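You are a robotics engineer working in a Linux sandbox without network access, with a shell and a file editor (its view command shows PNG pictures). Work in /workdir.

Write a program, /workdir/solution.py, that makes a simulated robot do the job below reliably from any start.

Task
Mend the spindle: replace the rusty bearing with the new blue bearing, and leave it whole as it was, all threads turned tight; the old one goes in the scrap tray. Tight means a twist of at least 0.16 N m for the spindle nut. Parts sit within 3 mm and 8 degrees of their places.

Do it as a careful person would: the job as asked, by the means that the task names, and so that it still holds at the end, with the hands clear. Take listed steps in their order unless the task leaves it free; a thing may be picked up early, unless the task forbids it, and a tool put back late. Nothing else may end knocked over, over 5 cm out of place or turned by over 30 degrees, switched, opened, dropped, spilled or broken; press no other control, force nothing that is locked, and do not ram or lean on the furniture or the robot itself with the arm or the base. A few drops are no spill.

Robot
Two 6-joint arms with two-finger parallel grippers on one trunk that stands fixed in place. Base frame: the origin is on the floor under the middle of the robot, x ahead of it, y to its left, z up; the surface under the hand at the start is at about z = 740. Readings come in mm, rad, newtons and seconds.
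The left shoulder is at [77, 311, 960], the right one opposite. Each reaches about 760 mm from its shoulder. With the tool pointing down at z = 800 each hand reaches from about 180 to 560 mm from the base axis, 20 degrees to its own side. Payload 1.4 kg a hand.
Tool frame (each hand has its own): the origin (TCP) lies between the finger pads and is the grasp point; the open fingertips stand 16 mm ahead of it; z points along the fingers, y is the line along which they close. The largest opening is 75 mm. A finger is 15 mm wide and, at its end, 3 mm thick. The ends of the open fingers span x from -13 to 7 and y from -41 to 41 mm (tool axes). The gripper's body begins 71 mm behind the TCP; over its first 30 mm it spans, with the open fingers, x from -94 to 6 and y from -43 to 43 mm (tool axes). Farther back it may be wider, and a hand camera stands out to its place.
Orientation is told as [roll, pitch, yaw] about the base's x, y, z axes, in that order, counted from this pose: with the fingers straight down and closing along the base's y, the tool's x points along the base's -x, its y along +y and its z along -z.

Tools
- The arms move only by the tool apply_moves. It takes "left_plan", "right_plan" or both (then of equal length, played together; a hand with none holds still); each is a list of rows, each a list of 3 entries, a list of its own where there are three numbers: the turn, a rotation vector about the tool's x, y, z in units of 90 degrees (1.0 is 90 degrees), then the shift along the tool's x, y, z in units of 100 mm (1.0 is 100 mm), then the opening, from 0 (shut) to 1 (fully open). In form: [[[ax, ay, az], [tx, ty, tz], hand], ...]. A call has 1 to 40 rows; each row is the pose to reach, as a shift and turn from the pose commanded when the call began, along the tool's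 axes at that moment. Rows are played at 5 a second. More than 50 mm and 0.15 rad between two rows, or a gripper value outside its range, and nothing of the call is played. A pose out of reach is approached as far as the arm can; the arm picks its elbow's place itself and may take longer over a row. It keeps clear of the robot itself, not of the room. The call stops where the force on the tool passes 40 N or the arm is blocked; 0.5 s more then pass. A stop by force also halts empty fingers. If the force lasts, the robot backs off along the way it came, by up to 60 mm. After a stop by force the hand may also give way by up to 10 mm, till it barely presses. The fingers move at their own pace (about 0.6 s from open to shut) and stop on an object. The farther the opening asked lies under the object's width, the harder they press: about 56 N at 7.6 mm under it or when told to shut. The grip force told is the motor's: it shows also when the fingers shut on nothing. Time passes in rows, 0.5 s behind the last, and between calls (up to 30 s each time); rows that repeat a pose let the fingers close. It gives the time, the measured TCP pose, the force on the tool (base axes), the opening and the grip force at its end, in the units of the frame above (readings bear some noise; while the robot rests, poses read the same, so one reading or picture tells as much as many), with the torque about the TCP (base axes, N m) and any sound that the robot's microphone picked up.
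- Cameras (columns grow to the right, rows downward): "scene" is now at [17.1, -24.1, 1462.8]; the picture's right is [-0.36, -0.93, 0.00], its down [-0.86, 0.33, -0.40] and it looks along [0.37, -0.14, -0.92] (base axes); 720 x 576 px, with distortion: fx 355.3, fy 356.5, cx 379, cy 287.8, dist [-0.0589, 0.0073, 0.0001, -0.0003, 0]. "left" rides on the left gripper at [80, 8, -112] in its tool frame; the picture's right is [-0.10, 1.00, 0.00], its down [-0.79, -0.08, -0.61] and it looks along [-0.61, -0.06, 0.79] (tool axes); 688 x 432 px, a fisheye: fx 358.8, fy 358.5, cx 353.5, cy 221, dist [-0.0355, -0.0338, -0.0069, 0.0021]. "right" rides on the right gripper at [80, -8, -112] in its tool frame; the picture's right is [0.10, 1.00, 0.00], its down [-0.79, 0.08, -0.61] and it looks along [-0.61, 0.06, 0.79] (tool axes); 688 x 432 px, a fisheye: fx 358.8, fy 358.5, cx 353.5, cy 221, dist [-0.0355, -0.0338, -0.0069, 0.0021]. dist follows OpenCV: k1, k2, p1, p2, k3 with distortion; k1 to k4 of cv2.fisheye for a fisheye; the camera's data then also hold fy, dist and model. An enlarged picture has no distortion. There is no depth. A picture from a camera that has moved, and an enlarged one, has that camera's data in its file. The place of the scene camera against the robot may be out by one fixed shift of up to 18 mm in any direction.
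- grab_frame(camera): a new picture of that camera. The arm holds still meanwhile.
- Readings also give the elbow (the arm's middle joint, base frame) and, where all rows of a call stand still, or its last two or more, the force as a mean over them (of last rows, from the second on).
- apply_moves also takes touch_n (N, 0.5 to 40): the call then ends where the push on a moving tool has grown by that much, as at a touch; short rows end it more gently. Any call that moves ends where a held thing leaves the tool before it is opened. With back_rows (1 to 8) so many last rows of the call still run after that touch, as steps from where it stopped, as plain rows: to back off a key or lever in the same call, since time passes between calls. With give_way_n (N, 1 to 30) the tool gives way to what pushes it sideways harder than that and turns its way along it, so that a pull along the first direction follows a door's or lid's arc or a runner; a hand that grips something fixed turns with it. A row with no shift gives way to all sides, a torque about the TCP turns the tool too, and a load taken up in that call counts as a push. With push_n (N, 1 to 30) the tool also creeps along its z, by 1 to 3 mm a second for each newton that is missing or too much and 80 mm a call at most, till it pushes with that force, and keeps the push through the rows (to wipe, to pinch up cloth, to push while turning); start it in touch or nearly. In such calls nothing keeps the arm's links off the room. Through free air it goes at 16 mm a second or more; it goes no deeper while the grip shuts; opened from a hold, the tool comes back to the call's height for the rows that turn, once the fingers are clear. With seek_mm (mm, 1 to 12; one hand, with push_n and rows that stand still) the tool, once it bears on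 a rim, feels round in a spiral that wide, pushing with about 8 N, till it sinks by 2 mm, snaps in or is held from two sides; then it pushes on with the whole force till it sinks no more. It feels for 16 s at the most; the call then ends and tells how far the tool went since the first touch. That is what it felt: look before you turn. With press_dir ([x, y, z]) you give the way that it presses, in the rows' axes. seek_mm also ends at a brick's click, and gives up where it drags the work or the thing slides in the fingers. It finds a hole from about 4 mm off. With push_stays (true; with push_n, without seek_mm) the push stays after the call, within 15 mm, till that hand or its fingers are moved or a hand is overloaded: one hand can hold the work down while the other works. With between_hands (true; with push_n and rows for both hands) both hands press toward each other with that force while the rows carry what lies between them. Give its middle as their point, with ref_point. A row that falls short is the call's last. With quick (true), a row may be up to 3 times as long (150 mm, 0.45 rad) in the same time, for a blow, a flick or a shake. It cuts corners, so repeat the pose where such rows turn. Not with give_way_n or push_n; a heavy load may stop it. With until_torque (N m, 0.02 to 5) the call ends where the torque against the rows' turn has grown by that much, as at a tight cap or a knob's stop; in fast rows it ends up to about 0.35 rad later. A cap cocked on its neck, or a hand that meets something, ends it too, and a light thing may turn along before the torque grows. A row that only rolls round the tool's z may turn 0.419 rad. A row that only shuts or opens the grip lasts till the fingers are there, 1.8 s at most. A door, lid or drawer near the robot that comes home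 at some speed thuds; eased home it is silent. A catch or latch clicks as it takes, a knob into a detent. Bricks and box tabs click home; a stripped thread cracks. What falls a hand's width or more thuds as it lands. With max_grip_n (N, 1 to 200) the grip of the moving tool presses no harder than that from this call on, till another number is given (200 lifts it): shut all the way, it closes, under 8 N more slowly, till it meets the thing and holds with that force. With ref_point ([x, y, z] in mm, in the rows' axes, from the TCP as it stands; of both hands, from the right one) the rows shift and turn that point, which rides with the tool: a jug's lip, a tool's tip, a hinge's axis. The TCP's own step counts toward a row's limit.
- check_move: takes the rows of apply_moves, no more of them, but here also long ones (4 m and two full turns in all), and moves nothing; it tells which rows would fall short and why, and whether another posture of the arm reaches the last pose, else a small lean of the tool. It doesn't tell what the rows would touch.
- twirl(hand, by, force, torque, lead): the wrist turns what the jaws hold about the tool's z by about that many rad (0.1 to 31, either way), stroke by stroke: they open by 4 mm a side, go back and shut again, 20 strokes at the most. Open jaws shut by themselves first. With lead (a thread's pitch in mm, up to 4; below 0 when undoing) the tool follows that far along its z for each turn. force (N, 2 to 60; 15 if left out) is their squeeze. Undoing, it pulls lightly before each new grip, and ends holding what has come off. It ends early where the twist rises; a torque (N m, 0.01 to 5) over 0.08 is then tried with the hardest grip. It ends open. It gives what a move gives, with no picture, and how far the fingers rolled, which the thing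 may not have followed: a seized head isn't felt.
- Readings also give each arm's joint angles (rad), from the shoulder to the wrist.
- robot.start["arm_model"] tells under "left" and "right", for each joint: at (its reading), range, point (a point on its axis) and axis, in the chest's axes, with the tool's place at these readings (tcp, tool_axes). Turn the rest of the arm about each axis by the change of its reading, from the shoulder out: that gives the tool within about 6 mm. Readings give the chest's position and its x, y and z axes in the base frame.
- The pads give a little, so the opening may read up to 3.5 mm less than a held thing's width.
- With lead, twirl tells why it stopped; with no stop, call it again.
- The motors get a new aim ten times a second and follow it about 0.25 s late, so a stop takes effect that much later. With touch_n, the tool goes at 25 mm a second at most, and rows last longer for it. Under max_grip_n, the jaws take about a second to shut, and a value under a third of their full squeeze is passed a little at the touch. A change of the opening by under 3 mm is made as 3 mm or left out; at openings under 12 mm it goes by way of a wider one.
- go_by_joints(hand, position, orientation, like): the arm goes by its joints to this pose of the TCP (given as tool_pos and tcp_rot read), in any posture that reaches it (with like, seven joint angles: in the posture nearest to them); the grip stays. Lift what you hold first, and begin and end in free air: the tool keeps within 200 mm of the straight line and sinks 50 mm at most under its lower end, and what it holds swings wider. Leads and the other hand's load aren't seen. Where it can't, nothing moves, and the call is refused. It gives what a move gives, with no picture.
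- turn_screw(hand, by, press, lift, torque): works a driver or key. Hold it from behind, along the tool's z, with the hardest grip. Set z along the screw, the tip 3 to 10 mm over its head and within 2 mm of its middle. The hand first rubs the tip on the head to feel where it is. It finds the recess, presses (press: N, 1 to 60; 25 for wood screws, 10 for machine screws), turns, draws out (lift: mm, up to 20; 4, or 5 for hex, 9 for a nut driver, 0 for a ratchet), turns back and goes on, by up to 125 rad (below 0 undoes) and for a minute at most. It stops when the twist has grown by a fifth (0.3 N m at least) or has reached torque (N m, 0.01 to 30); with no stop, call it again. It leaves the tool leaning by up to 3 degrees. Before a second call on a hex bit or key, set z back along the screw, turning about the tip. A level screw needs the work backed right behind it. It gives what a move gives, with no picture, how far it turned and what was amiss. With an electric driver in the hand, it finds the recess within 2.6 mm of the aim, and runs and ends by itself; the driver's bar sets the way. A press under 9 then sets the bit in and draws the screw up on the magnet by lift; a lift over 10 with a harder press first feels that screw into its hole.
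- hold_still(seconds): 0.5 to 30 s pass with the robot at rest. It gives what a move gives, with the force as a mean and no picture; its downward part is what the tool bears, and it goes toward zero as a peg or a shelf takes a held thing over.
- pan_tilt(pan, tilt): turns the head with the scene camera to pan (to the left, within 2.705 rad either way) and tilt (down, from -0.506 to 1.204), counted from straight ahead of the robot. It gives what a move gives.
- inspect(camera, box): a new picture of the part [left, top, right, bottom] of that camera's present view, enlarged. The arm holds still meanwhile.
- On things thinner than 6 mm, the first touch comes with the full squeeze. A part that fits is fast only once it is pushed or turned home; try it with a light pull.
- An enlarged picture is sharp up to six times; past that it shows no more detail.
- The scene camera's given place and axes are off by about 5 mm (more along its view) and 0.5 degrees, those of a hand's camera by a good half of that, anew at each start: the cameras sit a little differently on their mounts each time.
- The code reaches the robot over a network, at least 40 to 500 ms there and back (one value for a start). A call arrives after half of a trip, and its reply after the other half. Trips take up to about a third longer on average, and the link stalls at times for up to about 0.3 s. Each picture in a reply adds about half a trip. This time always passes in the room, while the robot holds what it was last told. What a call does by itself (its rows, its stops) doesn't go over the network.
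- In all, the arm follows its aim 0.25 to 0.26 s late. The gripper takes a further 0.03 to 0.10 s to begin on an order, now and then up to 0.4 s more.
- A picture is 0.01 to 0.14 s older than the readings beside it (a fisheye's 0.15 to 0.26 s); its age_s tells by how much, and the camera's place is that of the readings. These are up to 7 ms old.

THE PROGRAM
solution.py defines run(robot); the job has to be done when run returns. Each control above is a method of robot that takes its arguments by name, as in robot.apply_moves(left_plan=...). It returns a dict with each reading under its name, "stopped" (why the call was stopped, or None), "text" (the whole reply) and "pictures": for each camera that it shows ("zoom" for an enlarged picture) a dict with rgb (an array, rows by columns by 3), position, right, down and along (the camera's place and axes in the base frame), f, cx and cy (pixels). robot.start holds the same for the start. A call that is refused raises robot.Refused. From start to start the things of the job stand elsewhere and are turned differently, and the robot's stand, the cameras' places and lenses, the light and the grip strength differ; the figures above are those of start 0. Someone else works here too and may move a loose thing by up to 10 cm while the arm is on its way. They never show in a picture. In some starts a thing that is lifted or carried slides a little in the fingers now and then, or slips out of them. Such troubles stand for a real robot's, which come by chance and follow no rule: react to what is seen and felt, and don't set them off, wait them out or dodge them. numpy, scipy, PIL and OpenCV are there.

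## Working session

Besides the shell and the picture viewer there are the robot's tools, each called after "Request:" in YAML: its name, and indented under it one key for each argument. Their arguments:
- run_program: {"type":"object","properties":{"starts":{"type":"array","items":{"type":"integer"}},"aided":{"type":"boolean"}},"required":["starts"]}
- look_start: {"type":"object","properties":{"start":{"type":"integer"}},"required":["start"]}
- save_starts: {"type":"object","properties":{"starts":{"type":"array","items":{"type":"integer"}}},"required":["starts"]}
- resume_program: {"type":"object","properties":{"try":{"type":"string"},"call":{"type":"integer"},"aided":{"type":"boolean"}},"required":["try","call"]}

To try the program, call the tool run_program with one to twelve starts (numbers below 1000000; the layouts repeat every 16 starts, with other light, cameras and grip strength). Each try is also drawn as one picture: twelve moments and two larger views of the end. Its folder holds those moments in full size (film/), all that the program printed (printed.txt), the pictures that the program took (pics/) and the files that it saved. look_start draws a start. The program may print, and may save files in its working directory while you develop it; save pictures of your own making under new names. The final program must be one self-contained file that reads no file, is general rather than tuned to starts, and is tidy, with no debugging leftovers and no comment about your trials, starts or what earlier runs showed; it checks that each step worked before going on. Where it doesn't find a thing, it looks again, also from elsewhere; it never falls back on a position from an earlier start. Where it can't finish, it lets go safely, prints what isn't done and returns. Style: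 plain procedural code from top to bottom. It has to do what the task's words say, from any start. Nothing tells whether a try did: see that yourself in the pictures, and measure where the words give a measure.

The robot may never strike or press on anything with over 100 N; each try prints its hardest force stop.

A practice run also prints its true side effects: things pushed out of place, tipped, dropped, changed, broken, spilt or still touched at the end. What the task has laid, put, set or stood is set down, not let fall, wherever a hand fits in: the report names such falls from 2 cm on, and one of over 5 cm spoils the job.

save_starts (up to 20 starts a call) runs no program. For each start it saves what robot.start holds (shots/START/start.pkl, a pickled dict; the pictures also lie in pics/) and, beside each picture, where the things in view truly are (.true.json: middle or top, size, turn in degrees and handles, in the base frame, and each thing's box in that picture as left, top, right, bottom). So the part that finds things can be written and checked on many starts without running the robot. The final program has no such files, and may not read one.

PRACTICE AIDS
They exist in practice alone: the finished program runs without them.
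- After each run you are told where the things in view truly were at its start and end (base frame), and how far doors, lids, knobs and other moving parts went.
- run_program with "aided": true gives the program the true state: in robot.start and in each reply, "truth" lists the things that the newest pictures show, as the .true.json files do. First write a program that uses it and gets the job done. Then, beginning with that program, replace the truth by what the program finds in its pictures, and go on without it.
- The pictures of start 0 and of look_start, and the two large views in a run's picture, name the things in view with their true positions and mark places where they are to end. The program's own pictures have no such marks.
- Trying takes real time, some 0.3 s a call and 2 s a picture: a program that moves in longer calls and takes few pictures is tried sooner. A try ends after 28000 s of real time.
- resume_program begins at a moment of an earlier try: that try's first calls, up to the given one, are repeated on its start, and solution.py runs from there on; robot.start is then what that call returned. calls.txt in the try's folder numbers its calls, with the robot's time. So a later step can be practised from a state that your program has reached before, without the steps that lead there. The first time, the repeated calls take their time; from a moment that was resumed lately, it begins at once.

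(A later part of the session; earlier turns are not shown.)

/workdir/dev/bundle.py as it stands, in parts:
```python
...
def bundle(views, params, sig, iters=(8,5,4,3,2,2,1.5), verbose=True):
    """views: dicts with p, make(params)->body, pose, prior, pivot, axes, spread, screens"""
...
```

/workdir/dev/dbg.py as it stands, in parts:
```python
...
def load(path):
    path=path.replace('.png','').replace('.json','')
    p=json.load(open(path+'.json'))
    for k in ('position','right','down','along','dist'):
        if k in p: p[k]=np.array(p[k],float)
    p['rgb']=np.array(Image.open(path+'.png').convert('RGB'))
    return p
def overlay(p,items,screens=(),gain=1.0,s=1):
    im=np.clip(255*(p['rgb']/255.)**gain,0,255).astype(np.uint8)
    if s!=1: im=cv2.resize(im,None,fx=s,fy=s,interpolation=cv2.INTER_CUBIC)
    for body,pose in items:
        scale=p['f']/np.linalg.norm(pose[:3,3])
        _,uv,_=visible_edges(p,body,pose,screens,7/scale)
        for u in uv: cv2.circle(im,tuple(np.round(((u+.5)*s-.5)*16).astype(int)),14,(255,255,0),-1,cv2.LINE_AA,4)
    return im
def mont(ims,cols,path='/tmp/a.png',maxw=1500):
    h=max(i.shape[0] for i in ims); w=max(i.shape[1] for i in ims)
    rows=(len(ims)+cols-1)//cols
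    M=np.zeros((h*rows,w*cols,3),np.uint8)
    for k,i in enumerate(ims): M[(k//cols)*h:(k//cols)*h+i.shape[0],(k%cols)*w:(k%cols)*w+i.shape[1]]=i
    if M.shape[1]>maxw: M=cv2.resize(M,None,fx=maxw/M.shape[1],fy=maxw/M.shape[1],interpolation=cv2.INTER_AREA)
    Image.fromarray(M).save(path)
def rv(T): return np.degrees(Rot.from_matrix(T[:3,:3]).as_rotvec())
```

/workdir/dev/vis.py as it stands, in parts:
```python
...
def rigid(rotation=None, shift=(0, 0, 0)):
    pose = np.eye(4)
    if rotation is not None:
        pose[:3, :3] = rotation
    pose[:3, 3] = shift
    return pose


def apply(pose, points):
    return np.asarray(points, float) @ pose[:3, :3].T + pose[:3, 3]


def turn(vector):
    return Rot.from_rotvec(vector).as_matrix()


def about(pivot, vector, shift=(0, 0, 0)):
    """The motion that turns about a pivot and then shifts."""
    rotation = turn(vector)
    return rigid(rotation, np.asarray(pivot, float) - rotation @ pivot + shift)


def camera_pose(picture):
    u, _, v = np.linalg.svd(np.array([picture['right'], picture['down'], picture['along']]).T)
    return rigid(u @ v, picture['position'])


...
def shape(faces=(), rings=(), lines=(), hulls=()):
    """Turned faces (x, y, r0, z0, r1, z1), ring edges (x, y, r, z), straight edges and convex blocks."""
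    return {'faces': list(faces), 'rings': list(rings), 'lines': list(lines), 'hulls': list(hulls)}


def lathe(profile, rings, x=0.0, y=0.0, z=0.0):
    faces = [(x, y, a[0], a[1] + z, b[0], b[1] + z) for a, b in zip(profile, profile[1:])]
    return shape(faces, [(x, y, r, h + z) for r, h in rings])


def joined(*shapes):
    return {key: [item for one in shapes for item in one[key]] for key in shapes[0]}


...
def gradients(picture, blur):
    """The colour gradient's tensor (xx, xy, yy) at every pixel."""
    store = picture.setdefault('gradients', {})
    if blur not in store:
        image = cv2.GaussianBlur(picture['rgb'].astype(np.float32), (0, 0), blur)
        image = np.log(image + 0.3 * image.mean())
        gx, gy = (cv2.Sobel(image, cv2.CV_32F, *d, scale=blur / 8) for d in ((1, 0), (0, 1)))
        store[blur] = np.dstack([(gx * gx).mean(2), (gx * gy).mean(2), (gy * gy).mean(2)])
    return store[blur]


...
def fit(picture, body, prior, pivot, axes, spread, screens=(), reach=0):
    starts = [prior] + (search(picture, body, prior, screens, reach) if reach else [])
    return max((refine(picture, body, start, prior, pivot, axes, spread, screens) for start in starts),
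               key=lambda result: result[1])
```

View /tmp/a.png

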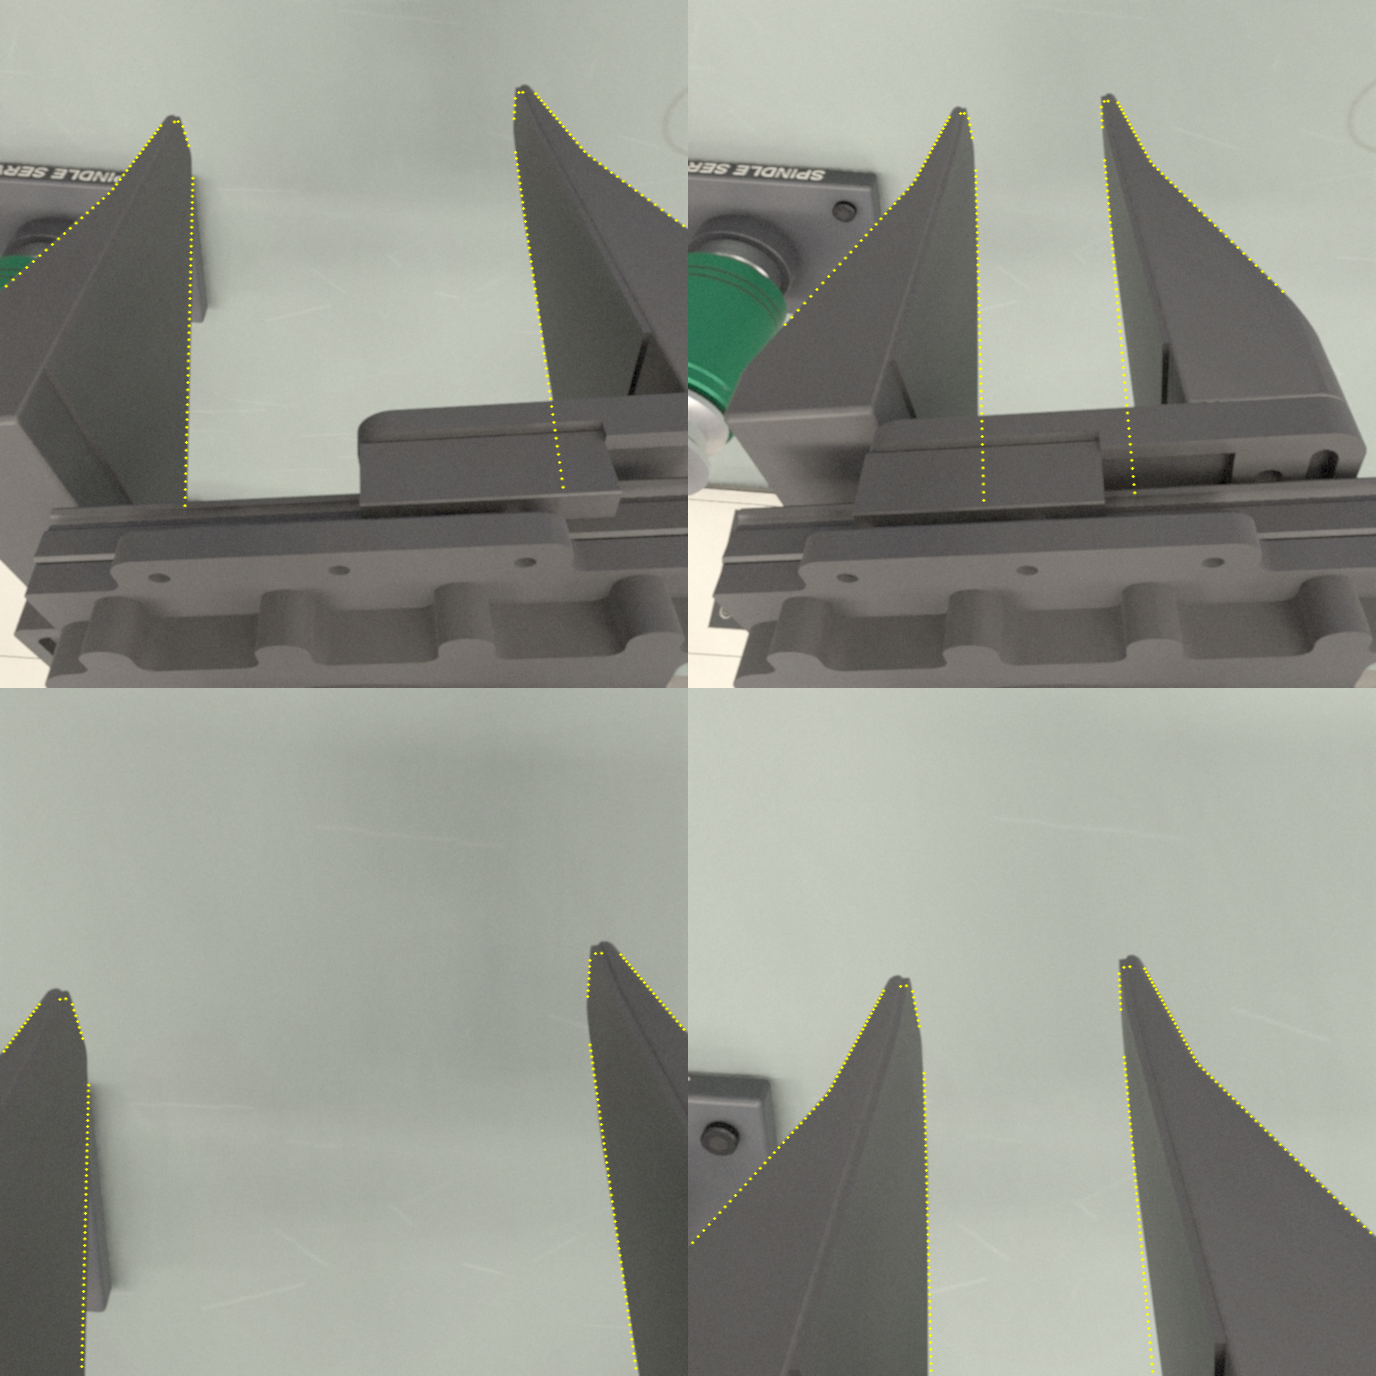

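```bash
cd /workdir/dev; cat > /tmp/t.py <<'E'
import sys,glob,time,pickle; sys.path.insert(0,'/workdir/dev')
from bundle import *
Mn={'left':rigid(turn(np.radians([-28.44,-31.36,91.76])),[80,8,-112]),'right':rigid(turn(np.radians([-30.57,-27.72,81.09])),[80,-8,-112])}
par=dict(xa=-6,xb=-35,t0=3.2,t1=7.6,zk=-11,t2=22,x2=7,zt=17,xn=7,ya=0,yb=.5,yt=0)
def fing(q,w):
    L=[]
    for s in(-1,1):
        h=w/2
        L+=[((q['xa'],s*(h+q['ya']),13),(q['xb'],s*(h+q['yb']),-28)),((q['xn']-2,s*(h+q['yt']),q['zt']),(-2,s*(h+q['yt']),q['zt'])),((q['xn'],s*(h+q['t0']),13),(q['xn'],s*(h+q['t1']),q['zk'])),((q['xn'],s*(h+q['t1']),q['zk']),(q['x2'],s*(h+q['t2']),-46))]
        L+=[((q['xn']-1,s*(h+.3),q['zt']),(q['xn']-1,s*(h+2),q['zt']))]
    return shape(lines=L)
f=sorted(glob.glob('../runs/005_start11/pics/*zoom.png'))
views=[]
pr=np.linalg.inv(Mn['left'])
p=load(f[0]); pose,sh=fit(p,fing(par,74.9),pr,np.zeros(3),pr[:3,:3],np.array([.005]*3+[3]*3),reach=25); print(sh,np.linalg.inv(pose)[:3,3])
for i,w in zip(range(8),[74.9,74.9,53,53,29.9,29.9,8.1,8.1]):
    v=dict(p=load(f[i]),make=lambda q,w=w:fing(q,w),pose=pose.copy(),prior=pr,pivot=np.zeros(3),axes=pr[:3,:3],spread=np.array([.002]*3+[9]*3))
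    if i: v['same']=0
    views.append(v)
q=bundle(views,par,dict(xa=2,xb=4,t0=1,t1=2,zk=2,t2=3,x2=3,ya=1,yb=1,yt=1),iters=(10,8,6,5,4,3,2,2))
C=np.linalg.inv(views[0]['pose']); print(C[:3,3],rv(C))
mont([overlay(views[i]['p'],[(views[i]['make'](q),views[i]['pose'])],gain=.6)[:380] for i in (1,5)],2)
D=[]
for s in range(16):
    d=pickle.load(open(f'/workdir/shots/{s}/start.pkl','rb'))
    for h in ('left','right'):
        pr=np.linalg.inv(Mn[h])
        pose,sh=fit(d['pictures'][h],fing(q,d[h+'_gripper_width']),pr,np.zeros(3),pr[:3,:3],np.array([.004]*3+[3]*3),reach=16)
        D.append(np.linalg.inv(pose)[:3,3]-Mn[h][:3,3]); print(s,h,round(sh,2),D[-1],end=' | ')
    print()
D=np.array(D); print(D.mean(0),D.std(0),np.median(D,0))
E
python3 /tmp/t.py
```

```text
0.6943377499859714 [  78.9     8.89 -112.26]
shares [0.82 0.8  0.84 0.85 0.89 0.87 0.91 0.88]
xa=-6.59(0.65), xb=-43.41(0.71), t0=3.23(0.08), t1=7.56(0.11), zk=-11.36(0.39), t2=21.85(0.34), x2=7.27(0.42), ya=-0.43(0.09), yb=1.83(0.09), yt=0.28(0.08)
[  77.88    8.93 -110.11] [-28.45 -31.35  91.75]
0 left 0.92 [ 1.21 -2.86  4.47] | 0 right 0.94 [1.02 4.34 2.92] | 
1 left 0.94 [-0.77 -0.9   3.08] | 1 right 0.93 [ 2.13  3.3  -1.4 ] | 
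2 left 0.84 [-0.28  1.4   2.29] | 2 right 0.95 [ 4.12 -1.03 -1.26] | 
3 left 0.95 [1.12 2.29 0.66] | 3 right 0.93 [2.08 0.27 1.53] | 
4 left 0.94 [ 1.55 -1.67  0.16] | 4 right 0.9 [1.43 2.29 0.69] | 
5 left 0.91 [0.03 1.96 1.13] | 5 right 0.81 [-1.34  3.04  4.95] | 
6 left 0.94 [-2.25 -0.24  0.78] | 6 right 0.52 [-3.71  1.54 -1.16] | 
7 left 0.92 [ 3.02 -0.32 -1.69] | 7 right 0.89 [-3.3   1.61  4.01] | 
8 left 0.89 [ 5.01  1.99 -2.8 ] | 8 right 0.84 [-0.34 -0.07  2.32] | 
9 left 0.92 [1.38 1.61 1.23] | 9 right 0.85 [-0.29  2.06  4.52] | 
10 left 0.92 [ 0.28 -0.15 -1.87] | 10 right 0.93 [ 0.65  0.7  -2.37] | 
11 left 0.92 [-2.41  1.07  2.91] | 11 right 0.88 [-2.59  0.62  2.83] | 
12 left 0.91 [0.69 2.2  1.16] | 12 right 0.93 [-1.16 -1.37 -0.34] | 
13 left 0.91 [ 3.19 -2.54  1.97] | 13 right 0.81 [ 1.17  0.38 -3.24] | 
14 left 0.9 [-4.8   1.04  3.55] | 14 right 0.91 [-1.82 -1.64  3.33] | 
15 left 0.89 [-2.53 -0.18  5.6 ] | 15 right 0.86 [1.46 1.32 0.66] | 
[0.12 0.69 1.27] [2.26 1.67 2.35] [0.47 0.87 1.19]
```

View /tmp/a.png

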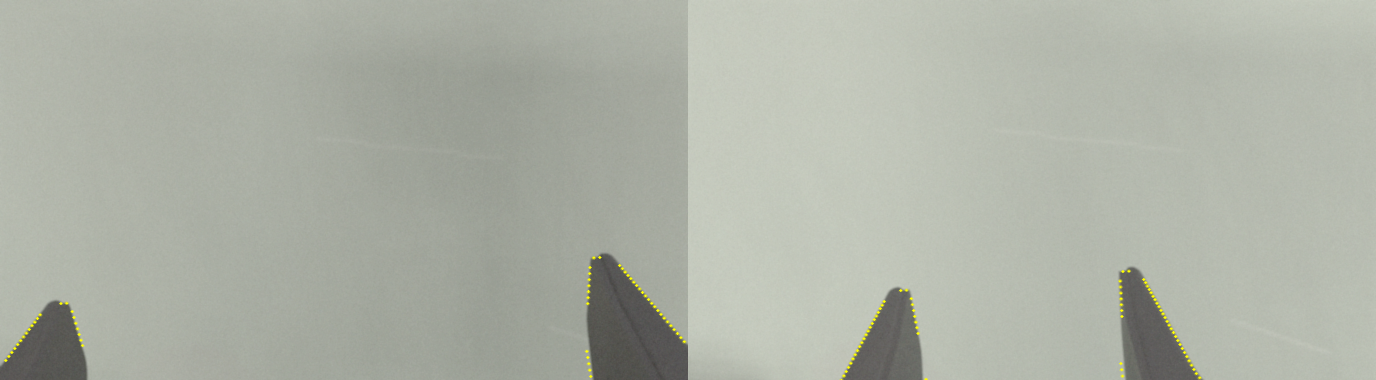

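```bash
cd /workdir/dev; cat > lib1.py <<'E'

import pickle, time, os
np.set_printoptions(precision=2, suppress=True, linewidth=170)
DOWN = np.diag([-1.0, 1.0, -1.0])
UP = np.array([0, 0, 1.0])
inv = np.linalg.inv
def rv(T): return np.degrees(Rot.from_matrix(T[:3,:3]).as_rotvec())

def facing(point, yaw, lean):
    return rigid(Rot.from_euler('xyz', [0, -lean, yaw], degrees=True).as_matrix() @ DOWN, point)

def fingers(width):
    lines, hulls = [], []
    for s in (-1, 1):
        def at(x, y, z):
            return x, s * (width / 2 + y), z
        lines += [(at(-10.2, -0.2, 8), at(-43.4, 1.8, -29)), (at(5, 0.3, 16), at(-2, 0.3, 16)),
                  (at(6, 0.3, 16), at(6, 2, 16)), (at(7, 3.2, 12), at(7, 7.6, -12.4)),
                  (at(7, 7.6, -12.4), at(7.3, 21.9, -47))]
        for corners in ([(7, 0, 16.5), (-6, 0, 16.5), (7, 3.5, 16.5), (-6, 3.5, 16.5), (8, 0, -12), (-30, 0, -12), (8, 8.5, -12), (-30, 8.5, -12)],
                        [(8, 0, -12), (-30, 0, -12), (8, 8.5, -12), (-30, 8.5, -12), (9, 1, -72), (-80, 1, -72), (9, 32, -72), (-80, 32, -72)]):
            hulls.append(ConvexHull([at(*c) for c in corners]).equations)
    hulls.append(ConvexHull([(x, y, z) for x in (-94, 9) for y in (-70, 70) for z in (-60, -100)]).equations)
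    return shape(lines=lines), shape(hulls=hulls)

def box(a,b,h):
    c=[(-a,-b),(a,-b),(a,b),(-a,b)]
    lines=[((*c[i],z),(*c[i-1],z)) for i in range(4) for z in (0,h)]+[((*q,0),(*q,h)) for q in c]
    return shape(lines=lines,hulls=[ConvexHull([(x,y,z) for x,y in c for z in (0,h)]).equations])
def cyl(r,z0,z1,x=0,y=0): return lathe([(0,z0),(r,z0),(r,z1),(0,z1)],[(r,z0),(r,z1)],x,y)
BASE=joined(box(41.8,59.8,12),*[cyl(5,12,16,x,y) for x in(-30,30) for y in (-48,48)],cyl(22,12,24),cyl(18,24,34),cyl(13,34,42))
HOUSING=cyl(27,40,95); PULLEY=joined(cyl(25,97,98),cyl(25,112,113)); NUT=joined(cyl(16,114,128),shape(rings=[(0,0,6,128)]))

def read_pose(reply, side):
    return rigid(Rot.from_euler('xyz', reply[side + '_tcp_rot']).as_matrix() @ DOWN, reply[side + '_tool_pos'])

def new_hand(robot, side):
    hand = {'side': side, 'error': np.eye(4), 'opening': 1.0}
    note(hand, robot.start)
    rot = [-28.44,-31.36,91.76] if side == 'left' else [-30.57,-27.72,81.09]
    hand['given'] = rigid(turn(np.radians(rot)), [80, 8 if side == 'left' else -8, -112])
    hand['mount'] = hand['given'].copy()
    return hand

def note(hand, reply):
    side = hand['side']
    hand.update(read=read_pose(reply, side), width=reply[side + '_gripper_width'], force=np.array(reply[side + '_force']),
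                torque=np.array(reply[side+'_wrist_torque']), joints=np.array(reply[side + '_joint angles']), grip=reply[side+'_grip_force'],clock=reply['clock'])
    return reply

def where(hand):
    return hand['error'] @ hand['read']

def row(change, opening):
    return [list(Rot.from_matrix(change[:3, :3]).as_rotvec() / (np.pi / 2)), list(change[:3, 3] / 100), opening]

def show(hand, tag, reply=None):
    w=where(hand); e=Rot.from_matrix(w[:3,:3]@DOWN).as_euler('xyz',degrees=True)
    print(f"{hand['clock']:6.1f} {tag:10s}", w[:3,3].round(1), e.round(1), 'F', hand['force'], 'T', hand['torque'], 'w', hand['width'], hand['grip'], (reply or {}).get('stopped') or '')

def move(robot, hand, goal, pace=25, rest=0, quiet=False, **options):
    change = inv(where(hand)) @ goal
    vector = Rot.from_matrix(change[:3, :3]).as_rotvec()
    count = int(min(36, max(1, np.ceil(np.linalg.norm(change[:3, 3]) / pace), np.ceil(np.linalg.norm(vector) / 0.11))))
    rows = [row(rigid(turn(vector * k / count), change[:3, 3] * k / count), hand['opening']) for k in range(1, count + 1)]
    reply = note(hand, robot.apply_moves(**{hand['side'] + '_plan': rows + rows[-1:] * rest}, **options))
    if not quiet: show(hand, 'move', reply)
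    return reply

def miss(hand, goal):
    now = where(hand)
    return goal[:3, 3] - now[:3, 3], np.degrees(Rot.from_matrix(goal[:3, :3] @ now[:3, :3].T).magnitude())

def settle(robot, hand, goal, near=0.7, tries=8, **k):
    for n in range(tries):
        shift, angle = miss(hand, goal)
        if np.linalg.norm(shift) < near and angle < near:
            break
        move(robot, hand, goal, quiet=True, **k)
    show(hand, f'settle{n}')

def jaws(robot, hand, opening, **options):
    hand['opening'] = opening
    reply = note(hand, robot.apply_moves(**{hand['side'] + '_plan': [row(np.eye(4), opening)] * 4}, **options))
    show(hand, 'jaws', reply)

def photo(robot, hand, box=(210, 0, 490, 280)):
    picture = dict(robot.inspect(camera=hand['side'], box=list(box))['pictures']['zoom'])
    hand['read'] = camera_pose(picture) @ inv(hand['given'])
    return picture

def calibrate(robot, hand):
    before = hand['read']
    picture = photo(robot, hand, (210, 100, 490, 380))
    print('given', (inv(before) @ camera_pose(picture))[:3,3], rv(inv(before) @ camera_pose(picture)))
    prior = inv(hand['given'])
    pose, share = fit(picture, fingers(hand['width'])[0], prior, np.zeros(3), prior[:3, :3], np.array([0.004] * 3 + [3] * 3), reach=30)
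    hand['mount'] = inv(pose)
    print('mount', round(share, 2), hand['mount'][:3, 3])

def sight(robot, hand, body, place, reach=0, picture=None):
    picture = picture or photo(robot, hand)
    eye = inv(where(hand) @ hand['mount'])
    tool = inv(hand['mount'])
    pose, share = fit(picture, body, eye @ place, tool[:3, 3], eye[:3, :3], np.array([0.06] * 3 + [8] * 3), [(fingers(hand['width'])[1], tool)], reach)
    old = where(hand)
    hand['error'] = place @ inv(pose) @ tool @ inv(hand['read'])
    new = where(hand)
    print('       sight', round(share, 2), 'err', rv(hand['error']), new[:3,3]-hand['read'][:3,3], 'chg', rv(new@inv(old)), new[:3,3]-old[:3,3], 'at', new[:3,3]-place[:3,3], 'q',hand['joints'])
    return picture

def truth(r, *names):
    for t in r.get('truth', []):
        if 'centre' in t and any(n in t['name'] for n in names): print('       truth', t['name'], t['centre'], t['yaw'], t['tilt'], t['size'], t['foot_top_z'])
def save(name, *things): pickle.dump(things, open(name + '.pkl', 'wb'))
E
cat vis.py lib1.py - > ../solution.py <<'E'
def run(robot):
    print(os.getcwd(), os.path.exists('/workdir/dev/vis.py'))
    h=new_hand(robot,'left')
    sp=np.array([430,150,740.]); place=rigid(shift=sp)
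    b=np.degrees(np.arctan2(sp[1]-300,sp[0]-60))
    full=joined(BASE,HOUSING,PULLEY,NUT)
    settle(robot,h,facing(sp+[-20,0,200],b,0),3)
    calibrate(robot,h)
    sight(robot,h,full,place,100)
    settle(robot,h,facing(sp+[0,0,160],b,0),1)
    sight(robot,h,full,place)
    settle(robot,h,facing(sp+[0,0,133],b,0),.7)
    sight(robot,h,full,place)
    settle(robot,h,facing(sp+[0,0,132],b,0),.7)
    save('a',h)
    r=note(h,robot.twirl(hand='left',by=-6.28,force=30,lead=-1.5)); print(r['text']); show(h,'twirl')
    sight(robot,h,full,place)
    truth(robot.grab_frame(camera='left'),'nut','pulley')
    save('b',h)
E
```

```text
(no output)
```

Request:
run_program:
  starts: [8]
  aided: true

```text
start 8: the program ran to its end; ended at 108 s after 27 calls; force stops 0; side effects: none; picture: runs/006_start8/film.png
truly, at the start (base frame, mm): blue bearing middle [319.0, 76.0, 746.0], turned 3.0 degrees; spindle housing middle [430.0, 150.0, 807.0], turned -90.0 degrees; belt pulley middle [430.0, 150.0, 841.0], turned -90.0 degrees; spindle nut middle [430.0, 150.0, 861.0], turned -90.0 degrees; scrap tray top [477.0, -2.0, 744.0], turned 113.0 degrees; scrap tray middle [477.0, -2.0, 753.0], turned 113.0 degrees
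truly, at the end (base frame, mm): blue bearing middle [319.0, 76.0, 746.0], turned 3.0 degrees; spindle housing middle [431.0, 150.0, 807.0], turned -90.0 degrees; belt pulley middle [430.0, 150.0, 841.0], turned -88.0 degrees; spindle nut middle [430.0, 150.0, 861.0], turned 4.0 degrees; scrap tray top [477.0, -2.0, 744.0], turned 113.0 degrees; scrap tray middle [477.0, -2.0, 753.0], turned 113.0 degrees; spindle leaflet middle [721.0, 216.0, 873.0], turned -92.0 degrees
/workdir/runs/006_start8 True
   3.4 settle2    [410.2 149.1 939.8] [ -0.1  -0.1 -22.2] F [ 1.  -0.2  0.5] T [0.06 0.01 0.04] w 75.1 0.0 
given [  79.34    7.41 -111.77] [-28.51 -31.32  91.81]
mount 0.91 [  85.73    9.87 -117.36]
       sight 0.76 err [1.98 0.41 0.48] [1.64 2.58 0.37] chg [1.98 0.41 0.48] [1.64 2.58 0.37] at [-17.69   1.05 199.94] q [0.41 0.62 0.   1.18 1.35 1.57 0.02]
   6.6 settle2    [430.3 150.  900.1] [ -0.   -0.1 -22.1] F [-3.9  0.   0.3] T [0.08 0.08 0.03] w 75.1 0.1 
       sight 0.76 err [2.01 0.51 0.21] [0.45 0.72 0.29] chg [ 0.02  0.1  -0.27] [-0.93 -3.39  0.13] at [ -0.25  -3.67 160.21] q [ 0.38  0.69  0.    1.21  1.22  1.54 -0.01]
  14.5 settle7    [429.4 150.2 871.4] [ -0.2   0.3 -22.1] F [ 1.4 -0.2 -0.3] T [ 0.01 -0.04  0.03] w 75.1 0.1 
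       sight 0.72 err [1.96 0.59 0.27] [ 0.48  0.86 -0.63] chg [-0.04  0.09  0.06] [ 0.3  -0.87 -1.04] at [  0.78  -0.51 130.56] q [ 0.38  0.71  0.    1.29  1.12  1.54 -0.01]
  22.6 settle7    [430.5 150.2 871.9] [  0.1   0.1 -22.1] F [-3.7  1.3  1.3] T [ 0.01 -0.02  0.03] w 75.1 0.0 
clock: 107.4
left_tool_pos: [430.5, 144.9, 849.5]
left_tcp_rot: [-0.016, 0.04, 1.58]
left_force: [-0.1, -0.1, 0.0]
left_mean force: [-0.15, -0.07, -0.11]
left_wrist_torque: [0.02, -0.01, 0.01]
left_gripper_width: 75.1
left_grip_force: 0.0
left_joint angles: [0.278, 0.513, 0.0, 1.716, 0.888, 1.536, 1.857]
left_elbow: [203.8, 259.1, 1190.0]
right_tool_pos: [265.2, -69.3, 1023.1]
right_tcp_rot: [-0.003, -0.005, 0.003]
right_force: [0.3, 0.6, -0.7]
right_mean force: [-0.07, 0.01, -0.08]
right_wrist_torque: [0.0, 0.02, 0.02]
right_gripper_width: 75.1
right_grip_force: 0.1
right_joint angles: [0.75, 0.276, 0.0, 1.337, 1.527, 1.578, 0.747]
right_elbow: [127.0, -236.8, 1214.0]
chest position: [0.3, 0.0, 960.1]
chest axes: [[1.0, 0.0, 0.0], [0.0, 1.0, 0.0], [0.0, 0.0, 1.0]]
head pan, tilt: [0.199, 1.044]
fingers rolled: -1.815
strokes: 6
 107.4 twirl      [430.8 146.5 848.8] [-0.3  0.3 90.8] F [-0.1 -0.1  0. ] T [ 0.02 -0.01  0.01] w 75.1 0.0 
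       sight 0.64 err [1.34 0.77 0.49] [-0.59  3.65 -1.88] chg [-0.63  0.17  0.22] [-0.87  2.04 -1.12] at [  0.85  -1.53 107.73] q [0.28 0.51 0.   1.72 0.89 1.54 1.86]
       truth belt pulley [430.0, 150.0, 841.0] -88.0 0 [50.0, 50.0, 23.0] [830.0, 853.0]
       truth spindle nut [430.0, 150.0, 861.0] 4.0 0 [32.0, 32.0, 14.0] [854.0, 868.0]
```

```bash
cd /workdir; ls runs/006_start8/film runs/006_start8/pics/*zoom.png; cd dev; python3 -c "
from dbg import *
import glob
f=sorted(glob.glob('../runs/006_start8/pics/*zoom.png'))
g=lambda p:(255*(load(p)['rgb']/255.)**.7).astype(np.uint8)
F=sorted(glob.glob('../runs/006_start8/film/*.png'))
print(Image.open(F[0]).size)
fl=[cv2.resize(np.array(Image.open(x).convert('RGB'))[130:330,230:430],(344,344),interpolation=cv2.INTER_CUBIC) for x in F[4:12]]
top=np.hstack([g(f[-2]),g(f[-1])]); bot=np.vstack([np.hstack(fl[:4]),np.hstack(fl[4:])])
mont([np.vstack([top,bot])],1)
"
```

```text
runs/006_start8/pics/003_zoom.png
runs/006_start8/pics/004_zoom.png
runs/006_start8/pics/008_zoom.png
runs/006_start8/pics/018_zoom.png
runs/006_start8/pics/031_zoom.png

runs/006_start8/film:
00_0s.png
01_6s.png
02_6s.png
03_11s.png
04_11s.png
05_16s.png
06_16s.png
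07_22s.png
08_22s.png
09_107s.png
10_107s.png
11_108s.png
(640, 400)
```

View /tmp/a.png

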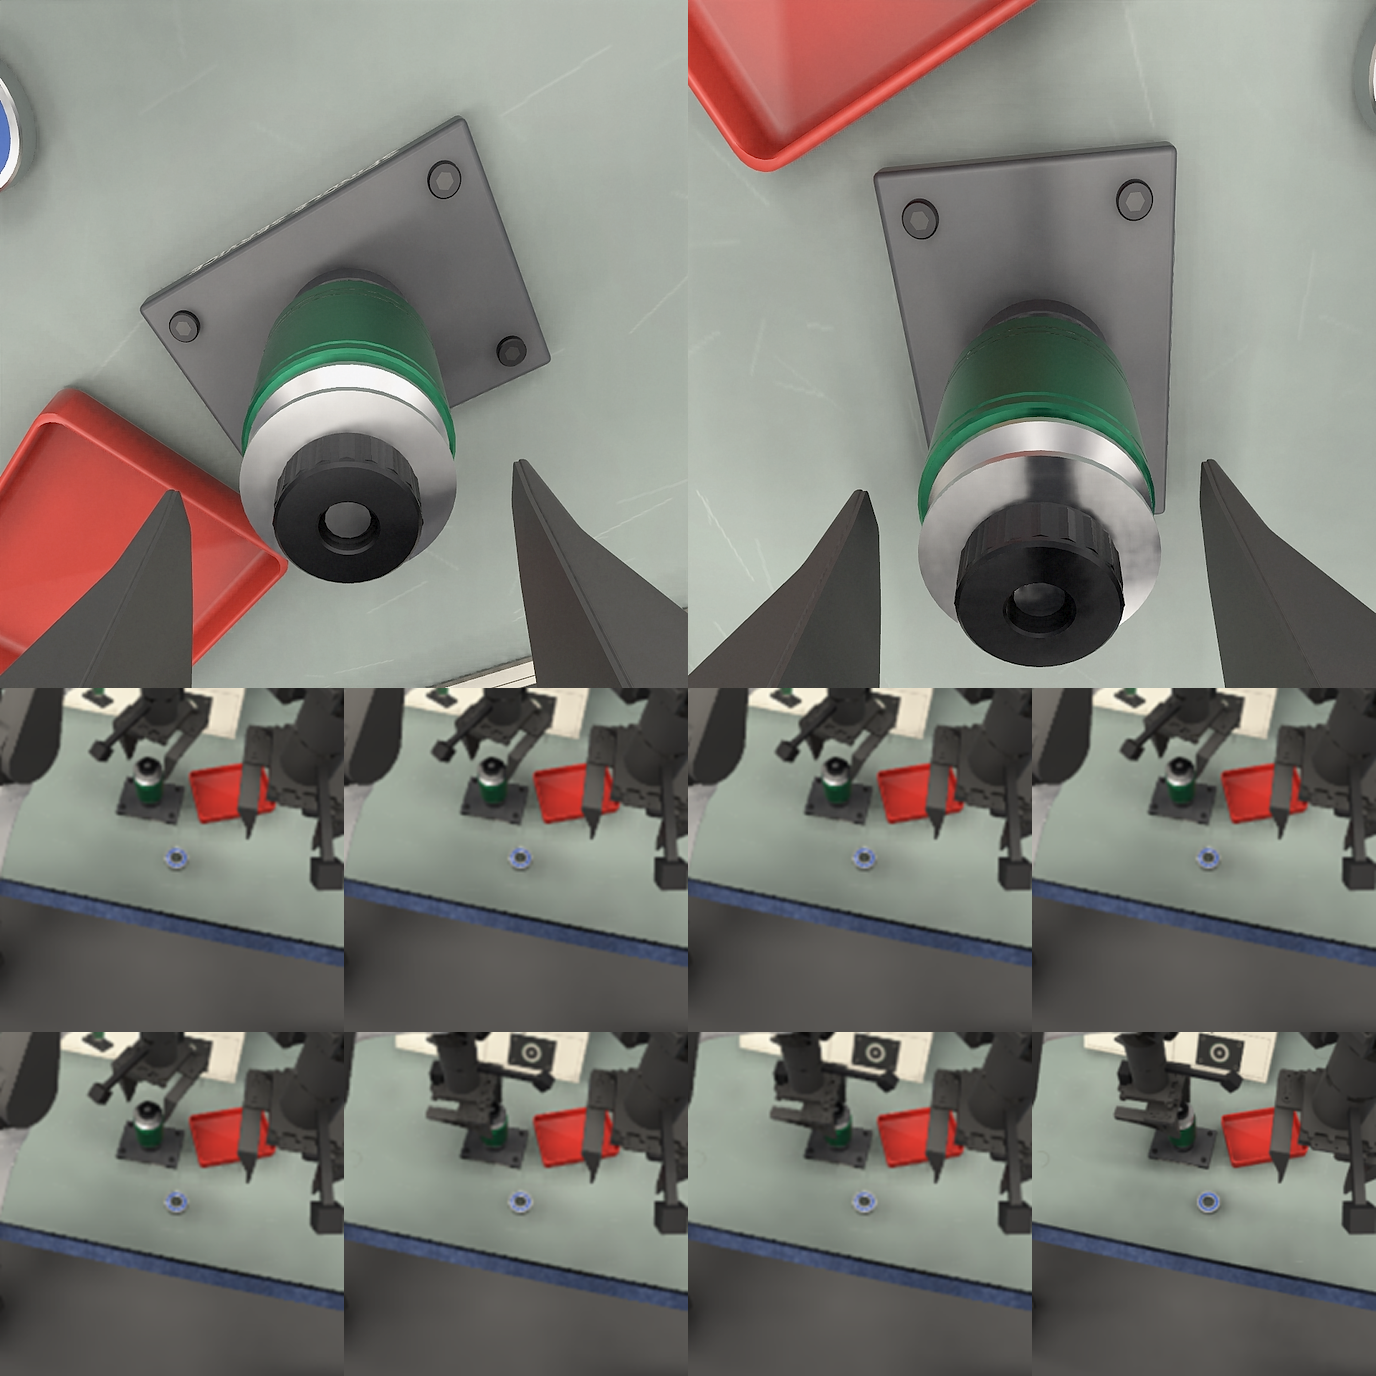

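```bash
cd /workdir/dev; tail -6 ../runs/006_start8/calls.txt; python3 - <<'E'
s=open('vis.py').read()
old=s[s.index("        image = cv2.GaussianBlur(picture['rgb']"):s.index("        store[blur] =")]
new="""        image = cv2.GaussianBlur(picture['rgb'].astype(np.float32), (0, 0), blur)
        level = cv2.GaussianBlur(image.mean(2), (0, 0), 8)[..., None] + 0.3 * image.mean()
        gx, gy = (cv2.Sobel(image, cv2.CV_32F, *d, scale=blur / 8) / level for d in ((1, 0), (0, 1)))
"""
open('vis.py','w').write(s.replace(old,new))
E
cat >> lib1.py <<'E'

def swing(robot, hand, centre, angle, rise=0, **options):
    now = where(hand)
    count = int(np.ceil(abs(np.radians(angle)) / 0.14))
    rows = [row(inv(now) @ about(centre, UP * np.radians(angle) * k / count, UP * rise * k / count) @ now, hand['opening']) for k in range(1, count + 1)]
    t=time.time()
    reply = note(hand, robot.apply_moves(**{hand['side'] + '_plan': rows}, **options))
    show(hand, 'swing', reply)
    return reply
def nudge(robot, hand, d, rest=0, **options):
    return move(robot, hand, rigid(shift=d) @ where(hand), rest=rest, **options)
def load(path): return pickle.load(open('/workdir/runs/'+path+'.pkl','rb'))
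E
cat vis.py lib1.py - > ../solution.py <<'E'
def run(robot):
    h,=load('006_start8/a'); note(h,robot.start)
    sp=np.array([430,150,740.]); place=rigid(shift=sp)
    b=np.degrees(np.arctan2(sp[1]-300,sp[0]-60))
    full=joined(BASE,HOUSING,PULLEY)
    z=132.5
    jaws(robot,h,0.65)
    nudge(robot,h,[0,0,8])
    move(robot,h,facing(sp+[0,0,140],b,10))
    swing(robot,h,sp,-90)
    for k in range(3):
        settle(robot,h,facing(sp+[0,0,z],b-90,10),1.2,5)
        if k==0: 
            sight(robot,h,full,place)
            settle(robot,h,facing(sp+[0,0,z],b-90,10),1.2,5)
        jaws(robot,h,0,max_grip_n=40)
        swing(robot,h,sp,90,0.4)
        swing(robot,h,sp,90,0.4)
        nudge(robot,h,[0,0,8]); 
        move(robot,h,rigid(shift=[0,0,-8])@where(h))
        jaws(robot,h,0.65)
        swing(robot,h,sp,-180)
        truth(robot.grab_frame(camera='left'),'nut','pulley')
    sight(robot,h,full,place)
    save('b',h)
E
```

```text
22 20.8 s apply_moves
23 21.8 s apply_moves
24 22.6 s apply_moves
25 107.4 s twirl
26 107.6 s inspect
27 108.1 s grab_frame
```

Request:
resume_program:
  try: "runs/006_start8"
  call: 24
  aided: true

```text
start 8: the program ran to its end; ended at 97 s after 47 calls; force stops 0; side effects: none; picture: runs/007_start8/film.png
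truly, at the start (base frame, mm): blue bearing middle [319.0, 76.0, 746.0], turned 3.0 degrees; spindle housing middle [430.0, 150.0, 807.0], turned -90.0 degrees; belt pulley middle [430.0, 150.0, 841.0], turned -90.0 degrees; spindle nut middle [430.0, 150.0, 861.0], turned -90.0 degrees; scrap tray top [477.0, -2.0, 744.0], turned 113.0 degrees; scrap tray middle [477.0, -2.0, 753.0], turned 113.0 degrees
truly, at the end (base frame, mm): blue bearing middle [319.0, 76.0, 746.0], turned 3.0 degrees; spindle housing middle [430.0, 150.0, 807.0], turned -90.0 degrees; belt pulley middle [430.0, 150.0, 841.0], turned -93.0 degrees; spindle nut middle [430.0, 150.0, 862.0], turned -94.0 degrees; scrap tray top [477.0, -2.0, 744.0], turned 113.0 degrees; scrap tray middle [477.0, -2.0, 753.0], turned 113.0 degrees; spindle leaflet middle [721.0, 216.0, 873.0], turned -92.0 degrees
th spindle nut [430.0, 150.0, 861.0] -6.0 0 [32.0, 32.0, 14.0] [854.0, 868.0]
  57.2 settle4    [430.3 150.2 874. ] [   0.2   -9.9 -111.8] F [-2.6  1.   2. ] T [ 0.    0.06 -0.06] w 49.2 0.1 
  59.3 jaws       [430.  150.7 874.3] [   0.1   -9.8 -111.4] F [-1.8 -0.2  4.3] T [-0.02 -0.03 -0.01] w 30.3 35.5 
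  62.4 swing      [430.4 150.3 874.8] [  0.1 -10.  -22.1] F [-3.7  2.9  2.7] T [-0.23  0.1  -0.15] w 30.3 35.8 
  65.5 swing      [429.7 151.3 875.8] [ 0.3 -9.6 67.7] F [-0.3  2.   5.7] T [-0.21 -0.33 -0.11] w 30.3 35.2 
  66.4 move       [429.5 151.7 876.3] [ 0.4 -9.6 67.9] F [-0.3  0.9  0.6] T [-0.23 -0.39 -0.07] w 30.3 35.8 
  67.3 move       [429.7 151.4 875.8] [ 0.3 -9.6 67.7] F [-0.4  0.2  5.4] T [-0.13 -0.07 -0.04] w 30.3 35.3 
  69.5 jaws       [429.5 151.6 876.3] [ 0.4 -9.6 67.7] F [-0.8  0.1 -0.3] T [-0.02  0.01  0.  ] w 48.5 0.1 
  74.8 swing      [427.4 139.9 864.7] [  -0.5  -11.4 -110.4] F [ 1.4 -2.4  0.8] T [-0.05  0.    0.13] w 48.5 0.3 
       truth belt pulley [430.0, 150.0, 841.0] -94.0 0 [50.0, 50.0, 23.0] [830.0, 853.0]
       truth spindle nut [430.0, 150.0, 862.0] 173.0 0 [32.0, 32.0, 14.0] [855.0, 869.0]
  79.5 settle4    [430.4 151.3 872.7] [   0.2  -10.  -112.2] F [ 3.1 -1.7 -2.8] T [-0.14 -0.04  0.  ] w 48.8 2.4 
  81.3 jaws       [430.3 151.4 872.8] [   0.2  -10.  -112.2] F [ 3.1 -3.1  0.2] T [-0.08 -0.05  0.02] w 47.7 31.5 
  84.0 swing      [433.7 147.8 876.5] [  1.2 -11.  -51.5] F [-0.2 -0.6  0.1] T [ 0.    0.12 -0.04] w 30.3 34.5 stopped in row 9 (left hand): the held thing left the tool; the commanded pose is now the measured one
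  87.1 swing      [433.9 155.  877.5] [  0.8 -11.5  37.7] F [0.4 0.7 0.6] T [-0.4  -0.23 -0.12] w 30.3 35.7 
  88.1 move       [432.5 155.7 878.1] [  1.1 -11.3  38.5] F [-5.6  2.8 -6.2] T [-0.26 -0.35 -0.08] w 30.3 35.6 
  89.0 move       [433.2 154.3 877.3] [  0.8 -11.5  38.5] F [-0.9  0.7  0.5] T [-0.21 -0.12 -0.05] w 30.3 35.5 
  90.7 jaws       [432.1 155.2 877.2] [  1.1 -11.3  38.4] F [-3.2  1.8 -0.6] T [ 0.   -0.02 -0.03] w 48.5 0.1 
  96.0 swing      [429.7 141.2 875.7] [   1.1  -11.5 -140.8] F [-0.1 -0.8  0.2] T [-0.05  0.    0.08] w 48.5 0.1 
       truth belt pulley [430.0, 150.0, 841.0] -93.0 0 [50.0, 50.0, 23.0] [830.0, 853.0]
       truth spindle nut [430.0, 150.0, 862.0] -94.0 0 [32.0, 32.0, 14.0] [855.0, 869.0]
       sight 0.66 err [1.76 0.56 0.26] [-0.85  1.81 -0.63] chg [ 0.38  0.37 -0.1 ] [-0.94 -1.87 -5.03] at [ -0.34 -11.03 130.48] q [ 0.42  0.54  0.    1.55  1.11  1.36 -2.05]
```

```bash
cd /workdir; head -24 runs/007_start8/printed.txt
```

```text
  24.4 jaws       [430.9 150.7 872.2] [ -0.    0.1 -22. ] F [-3.2  0.6  0. ] T [ 0.01  0.   -0.04] w 48.8 0.0 
  25.4 move       [429.7 151.1 874.9] [ -0.    0.6 -22. ] F [-6.   1.8 -1.1] T [-0.03 -0.07 -0.03] w 48.8 0.1 
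  26.4 move       [430.2 150.5 877.1] [  0.1  -9.  -22.1] F [ 6.1 -3.5  0.2] T [ 0.09  0.08 -0.01] w 48.8 0.0 
  29.6 swing      [433.3 150.5 878.2] [   1.    -8.8 -111.6] F [ 1.6 -1.1 -0.9] T [-0.01 -0.04  0.07] w 48.8 0.1 
  34.2 settle4    [428.3 150.5 871.4] [  -0.4  -10.1 -112.2] F [-2.2  0.7  0.9] T [ 0.04 -0.01 -0.04] w 48.8 0.1 
       sight 0.62 err [1.38 0.19 0.37] [0.01 3.64 4.71] chg [-0.58 -0.41  0.09] [-0.48  2.82  5.28] at [ -1.48   3.26 136.66] q [ 0.41  0.52  0.    1.58  1.02  1.37 -1.55]
  36.5 settle2    [429.8 150.5 873.1] [  -0.2  -10.  -111.6] F [-6.8  2.6 -0.4] T [-0.03  0.02 -0.05] w 49.2 1.1 
  38.2 jaws       [430.2 150.3 873. ] [  -0.1  -10.1 -111.4] F [-2.6  2.3  1.2] T [-0.03  0.05  0.05] w 47.4 35.7 
  40.1 swing      [431.5 147.2 875.2] [  0.1 -10.1 -78.7] F [ 3.4 -1.5  1. ] T [ 0.13 -0.07  0.06] w 30.3 36.1 stopped in row 5 (left hand): the held thing left the tool; the commanded pose is now the measured one
  43.3 swing      [434.8 152.5 875.9] [  0.2 -10.5  10.1] F [-0.4  1.1  1. ] T [-0.16 -0.02 -0.1 ] w 30.3 35.2 
  44.2 move       [434.5 152.2 876.5] [  0.2 -10.5  10.3] F [-2.   1.8 -4.8] T [-0.2  -0.16 -0.14] w 30.3 35.8 
  45.1 move       [435.1 152.7 876.1] [  0.2 -10.5  10.3] F [ 4.7 -1.   1.2] T [-0.07  0.08 -0.05] w 30.3 35.2 
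  46.8 jaws       [434.8 152.5 876. ] [  0.2 -10.5  10.3] F [ 1.8 -0.3  0.5] T [ 0.01 -0.02 -0.03] w 49.2 0.0 
  51.5 swing      [427.1 139.8 875.2] [   1.1  -11.  -141.5] F [ 4.  -2.   1.4] T [-0.01  0.05  0.05] w 49.2 0.0 
       truth belt pulley [430.0, 150.0, 842.0] -94.0 0 [50.0, 50.0, 23.0] [830.0, 853.0]
       truth spindle nut [430.0, 150.0, 861.0] -6.0 0 [32.0, 32.0, 14.0] [854.0, 868.0]
  57.2 settle4    [430.3 150.2 874. ] [   0.2   -9.9 -111.8] F [-2.6  1.   2. ] T [ 0.    0.06 -0.06] w 49.2 0.1 
  59.3 jaws       [430.  150.7 874.3] [   0.1   -9.8 -111.4] F [-1.8 -0.2  4.3] T [-0.02 -0.03 -0.01] w 30.3 35.5 
  62.4 swing      [430.4 150.3 874.8] [  0.1 -10.  -22.1] F [-3.7  2.9  2.7] T [-0.23  0.1  -0.15] w 30.3 35.8 
  65.5 swing      [429.7 151.3 875.8] [ 0.3 -9.6 67.7] F [-0.3  2.   5.7] T [-0.21 -0.33 -0.11] w 30.3 35.2 
  66.4 move       [429.5 151.7 876.3] [ 0.4 -9.6 67.9] F [-0.3  0.9  0.6] T [-0.23 -0.39 -0.07] w 30.3 35.8 
  67.3 move       [429.7 151.4 875.8] [ 0.3 -9.6 67.7] F [-0.4  0.2  5.4] T [-0.13 -0.07 -0.04] w 30.3 35.3 
  69.5 jaws       [429.5 151.6 876.3] [ 0.4 -9.6 67.7] F [-0.8  0.1 -0.3] T [-0.02  0.01  0.  ] w 48.5 0.1 
  74.8 swing      [427.4 139.9 864.7] [  -0.5  -11.4 -110.4] F [ 1.4 -2.4  0.8] T [-0.05  0.    0.13] w 48.5 0.3 
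```

```bash
cd /workdir/dev; cat > kin2.py <<'E'

# ---------------------------------------------------------------- the arm

JOINTS = [0, 1, 3, 4, 5, 6]


def arm_chain(start, side):
    model = start['arm_model'][side]
    chest = rigid(np.array(start['chest axes']).T, start['chest position'])
    axes = np.array(model['axis'])[JOINTS] @ chest[:3, :3].T
    return {'points': apply(chest, np.array(model['point'])[JOINTS]), 'axes': axes / np.linalg.norm(axes, axis=1)[:, None],
            'at': np.array(model['at'])[JOINTS], 'range': np.array(model['range'])[JOINTS],
            'tool': chest @ rigid(Rot.from_matrix(np.array(model['tool_axes']).T).as_matrix(), model['tcp'])}


def forward(chain, joints):
    """The tool's pose, and how its turn and shift change with each joint."""
    pose, points, axes = np.eye(4), [], []
    for point, axis, rotation in zip(chain['points'], chain['axes'], turn(chain['axes'] * (joints - chain['at'])[:, None])):
        points.append(pose[:3, :3] @ point + pose[:3, 3])
        axes.append(pose[:3, :3] @ axis)
        pose = pose @ rigid(rotation, point - rotation @ point)
    pose = pose @ chain['tool']
    return pose, np.hstack([axes, np.cross(axes, pose[:3, 3] - points)]).T


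def difference(goal, pose):
    return np.concatenate([Rot.from_matrix(goal[:3, :3] @ pose[:3, :3].T).as_rotvec(), goal[:3, 3] - pose[:3, 3]])


def inverse(chain, goal, joints):
    """The joints that give a pose, and how far (mm) they fall short of it."""
    weight = np.array([250, 250, 250, 1, 1, 1.0])
    for _ in range(25):
        pose, slope = forward(chain, joints)
        gap, slope = difference(goal, pose) * weight, slope * weight[:, None]
        if np.linalg.norm(gap) < 0.01:
            break
        change = np.linalg.solve(slope.T @ slope + 4 * np.eye(6), slope.T @ gap)
        joints = np.clip(joints + change / max(1, np.abs(change).max() / 0.4), *chain['range'].T)
    return joints, np.linalg.norm(gap)
E
cat vis.py kin2.py lib1.py - > ../solution.py <<'E'
def run(robot):
    h=new_hand(robot,'left'); ch=arm_chain(robot.start,'left')
    aim=h['read'].copy(); log=[]
    rng=np.random.default_rng(0)
    def go(goal,pace=25,rest=0):
        nonlocal aim
        change=inv(aim)@goal; vector=Rot.from_matrix(change[:3,:3]).as_rotvec()
        count=int(min(36,max(1,np.ceil(np.linalg.norm(change[:3,3])/pace),np.ceil(np.linalg.norm(vector)/0.11))))
        rows=[row(rigid(turn(vector*k/count),change[:3,3]*k/count),1) for k in range(1,count+1)]
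        r=note(h,robot.apply_moves(left_plan=rows+rows[-1:]*rest))
        aim=goal
        log.append((aim,h['read'],h['joints'],h['force'],h['torque'],r['stopped']))
    c=facing([400,300,930],0,15)
    go(c); q0,_=inverse(ch,c,h['joints'][JOINTS]); q=q0
    for k in range(70):
        amp=[0.12,0.03,0.012][k%3]
        q=q0+(q-q0)*(0.3 if k%3==0 else 1)+rng.uniform(-1,1,6)*amp
        go(forward(ch,q)[0],rest=2 if k>50 else 0)
    save('log',ch,log)
E
```

```text
(no output)
```

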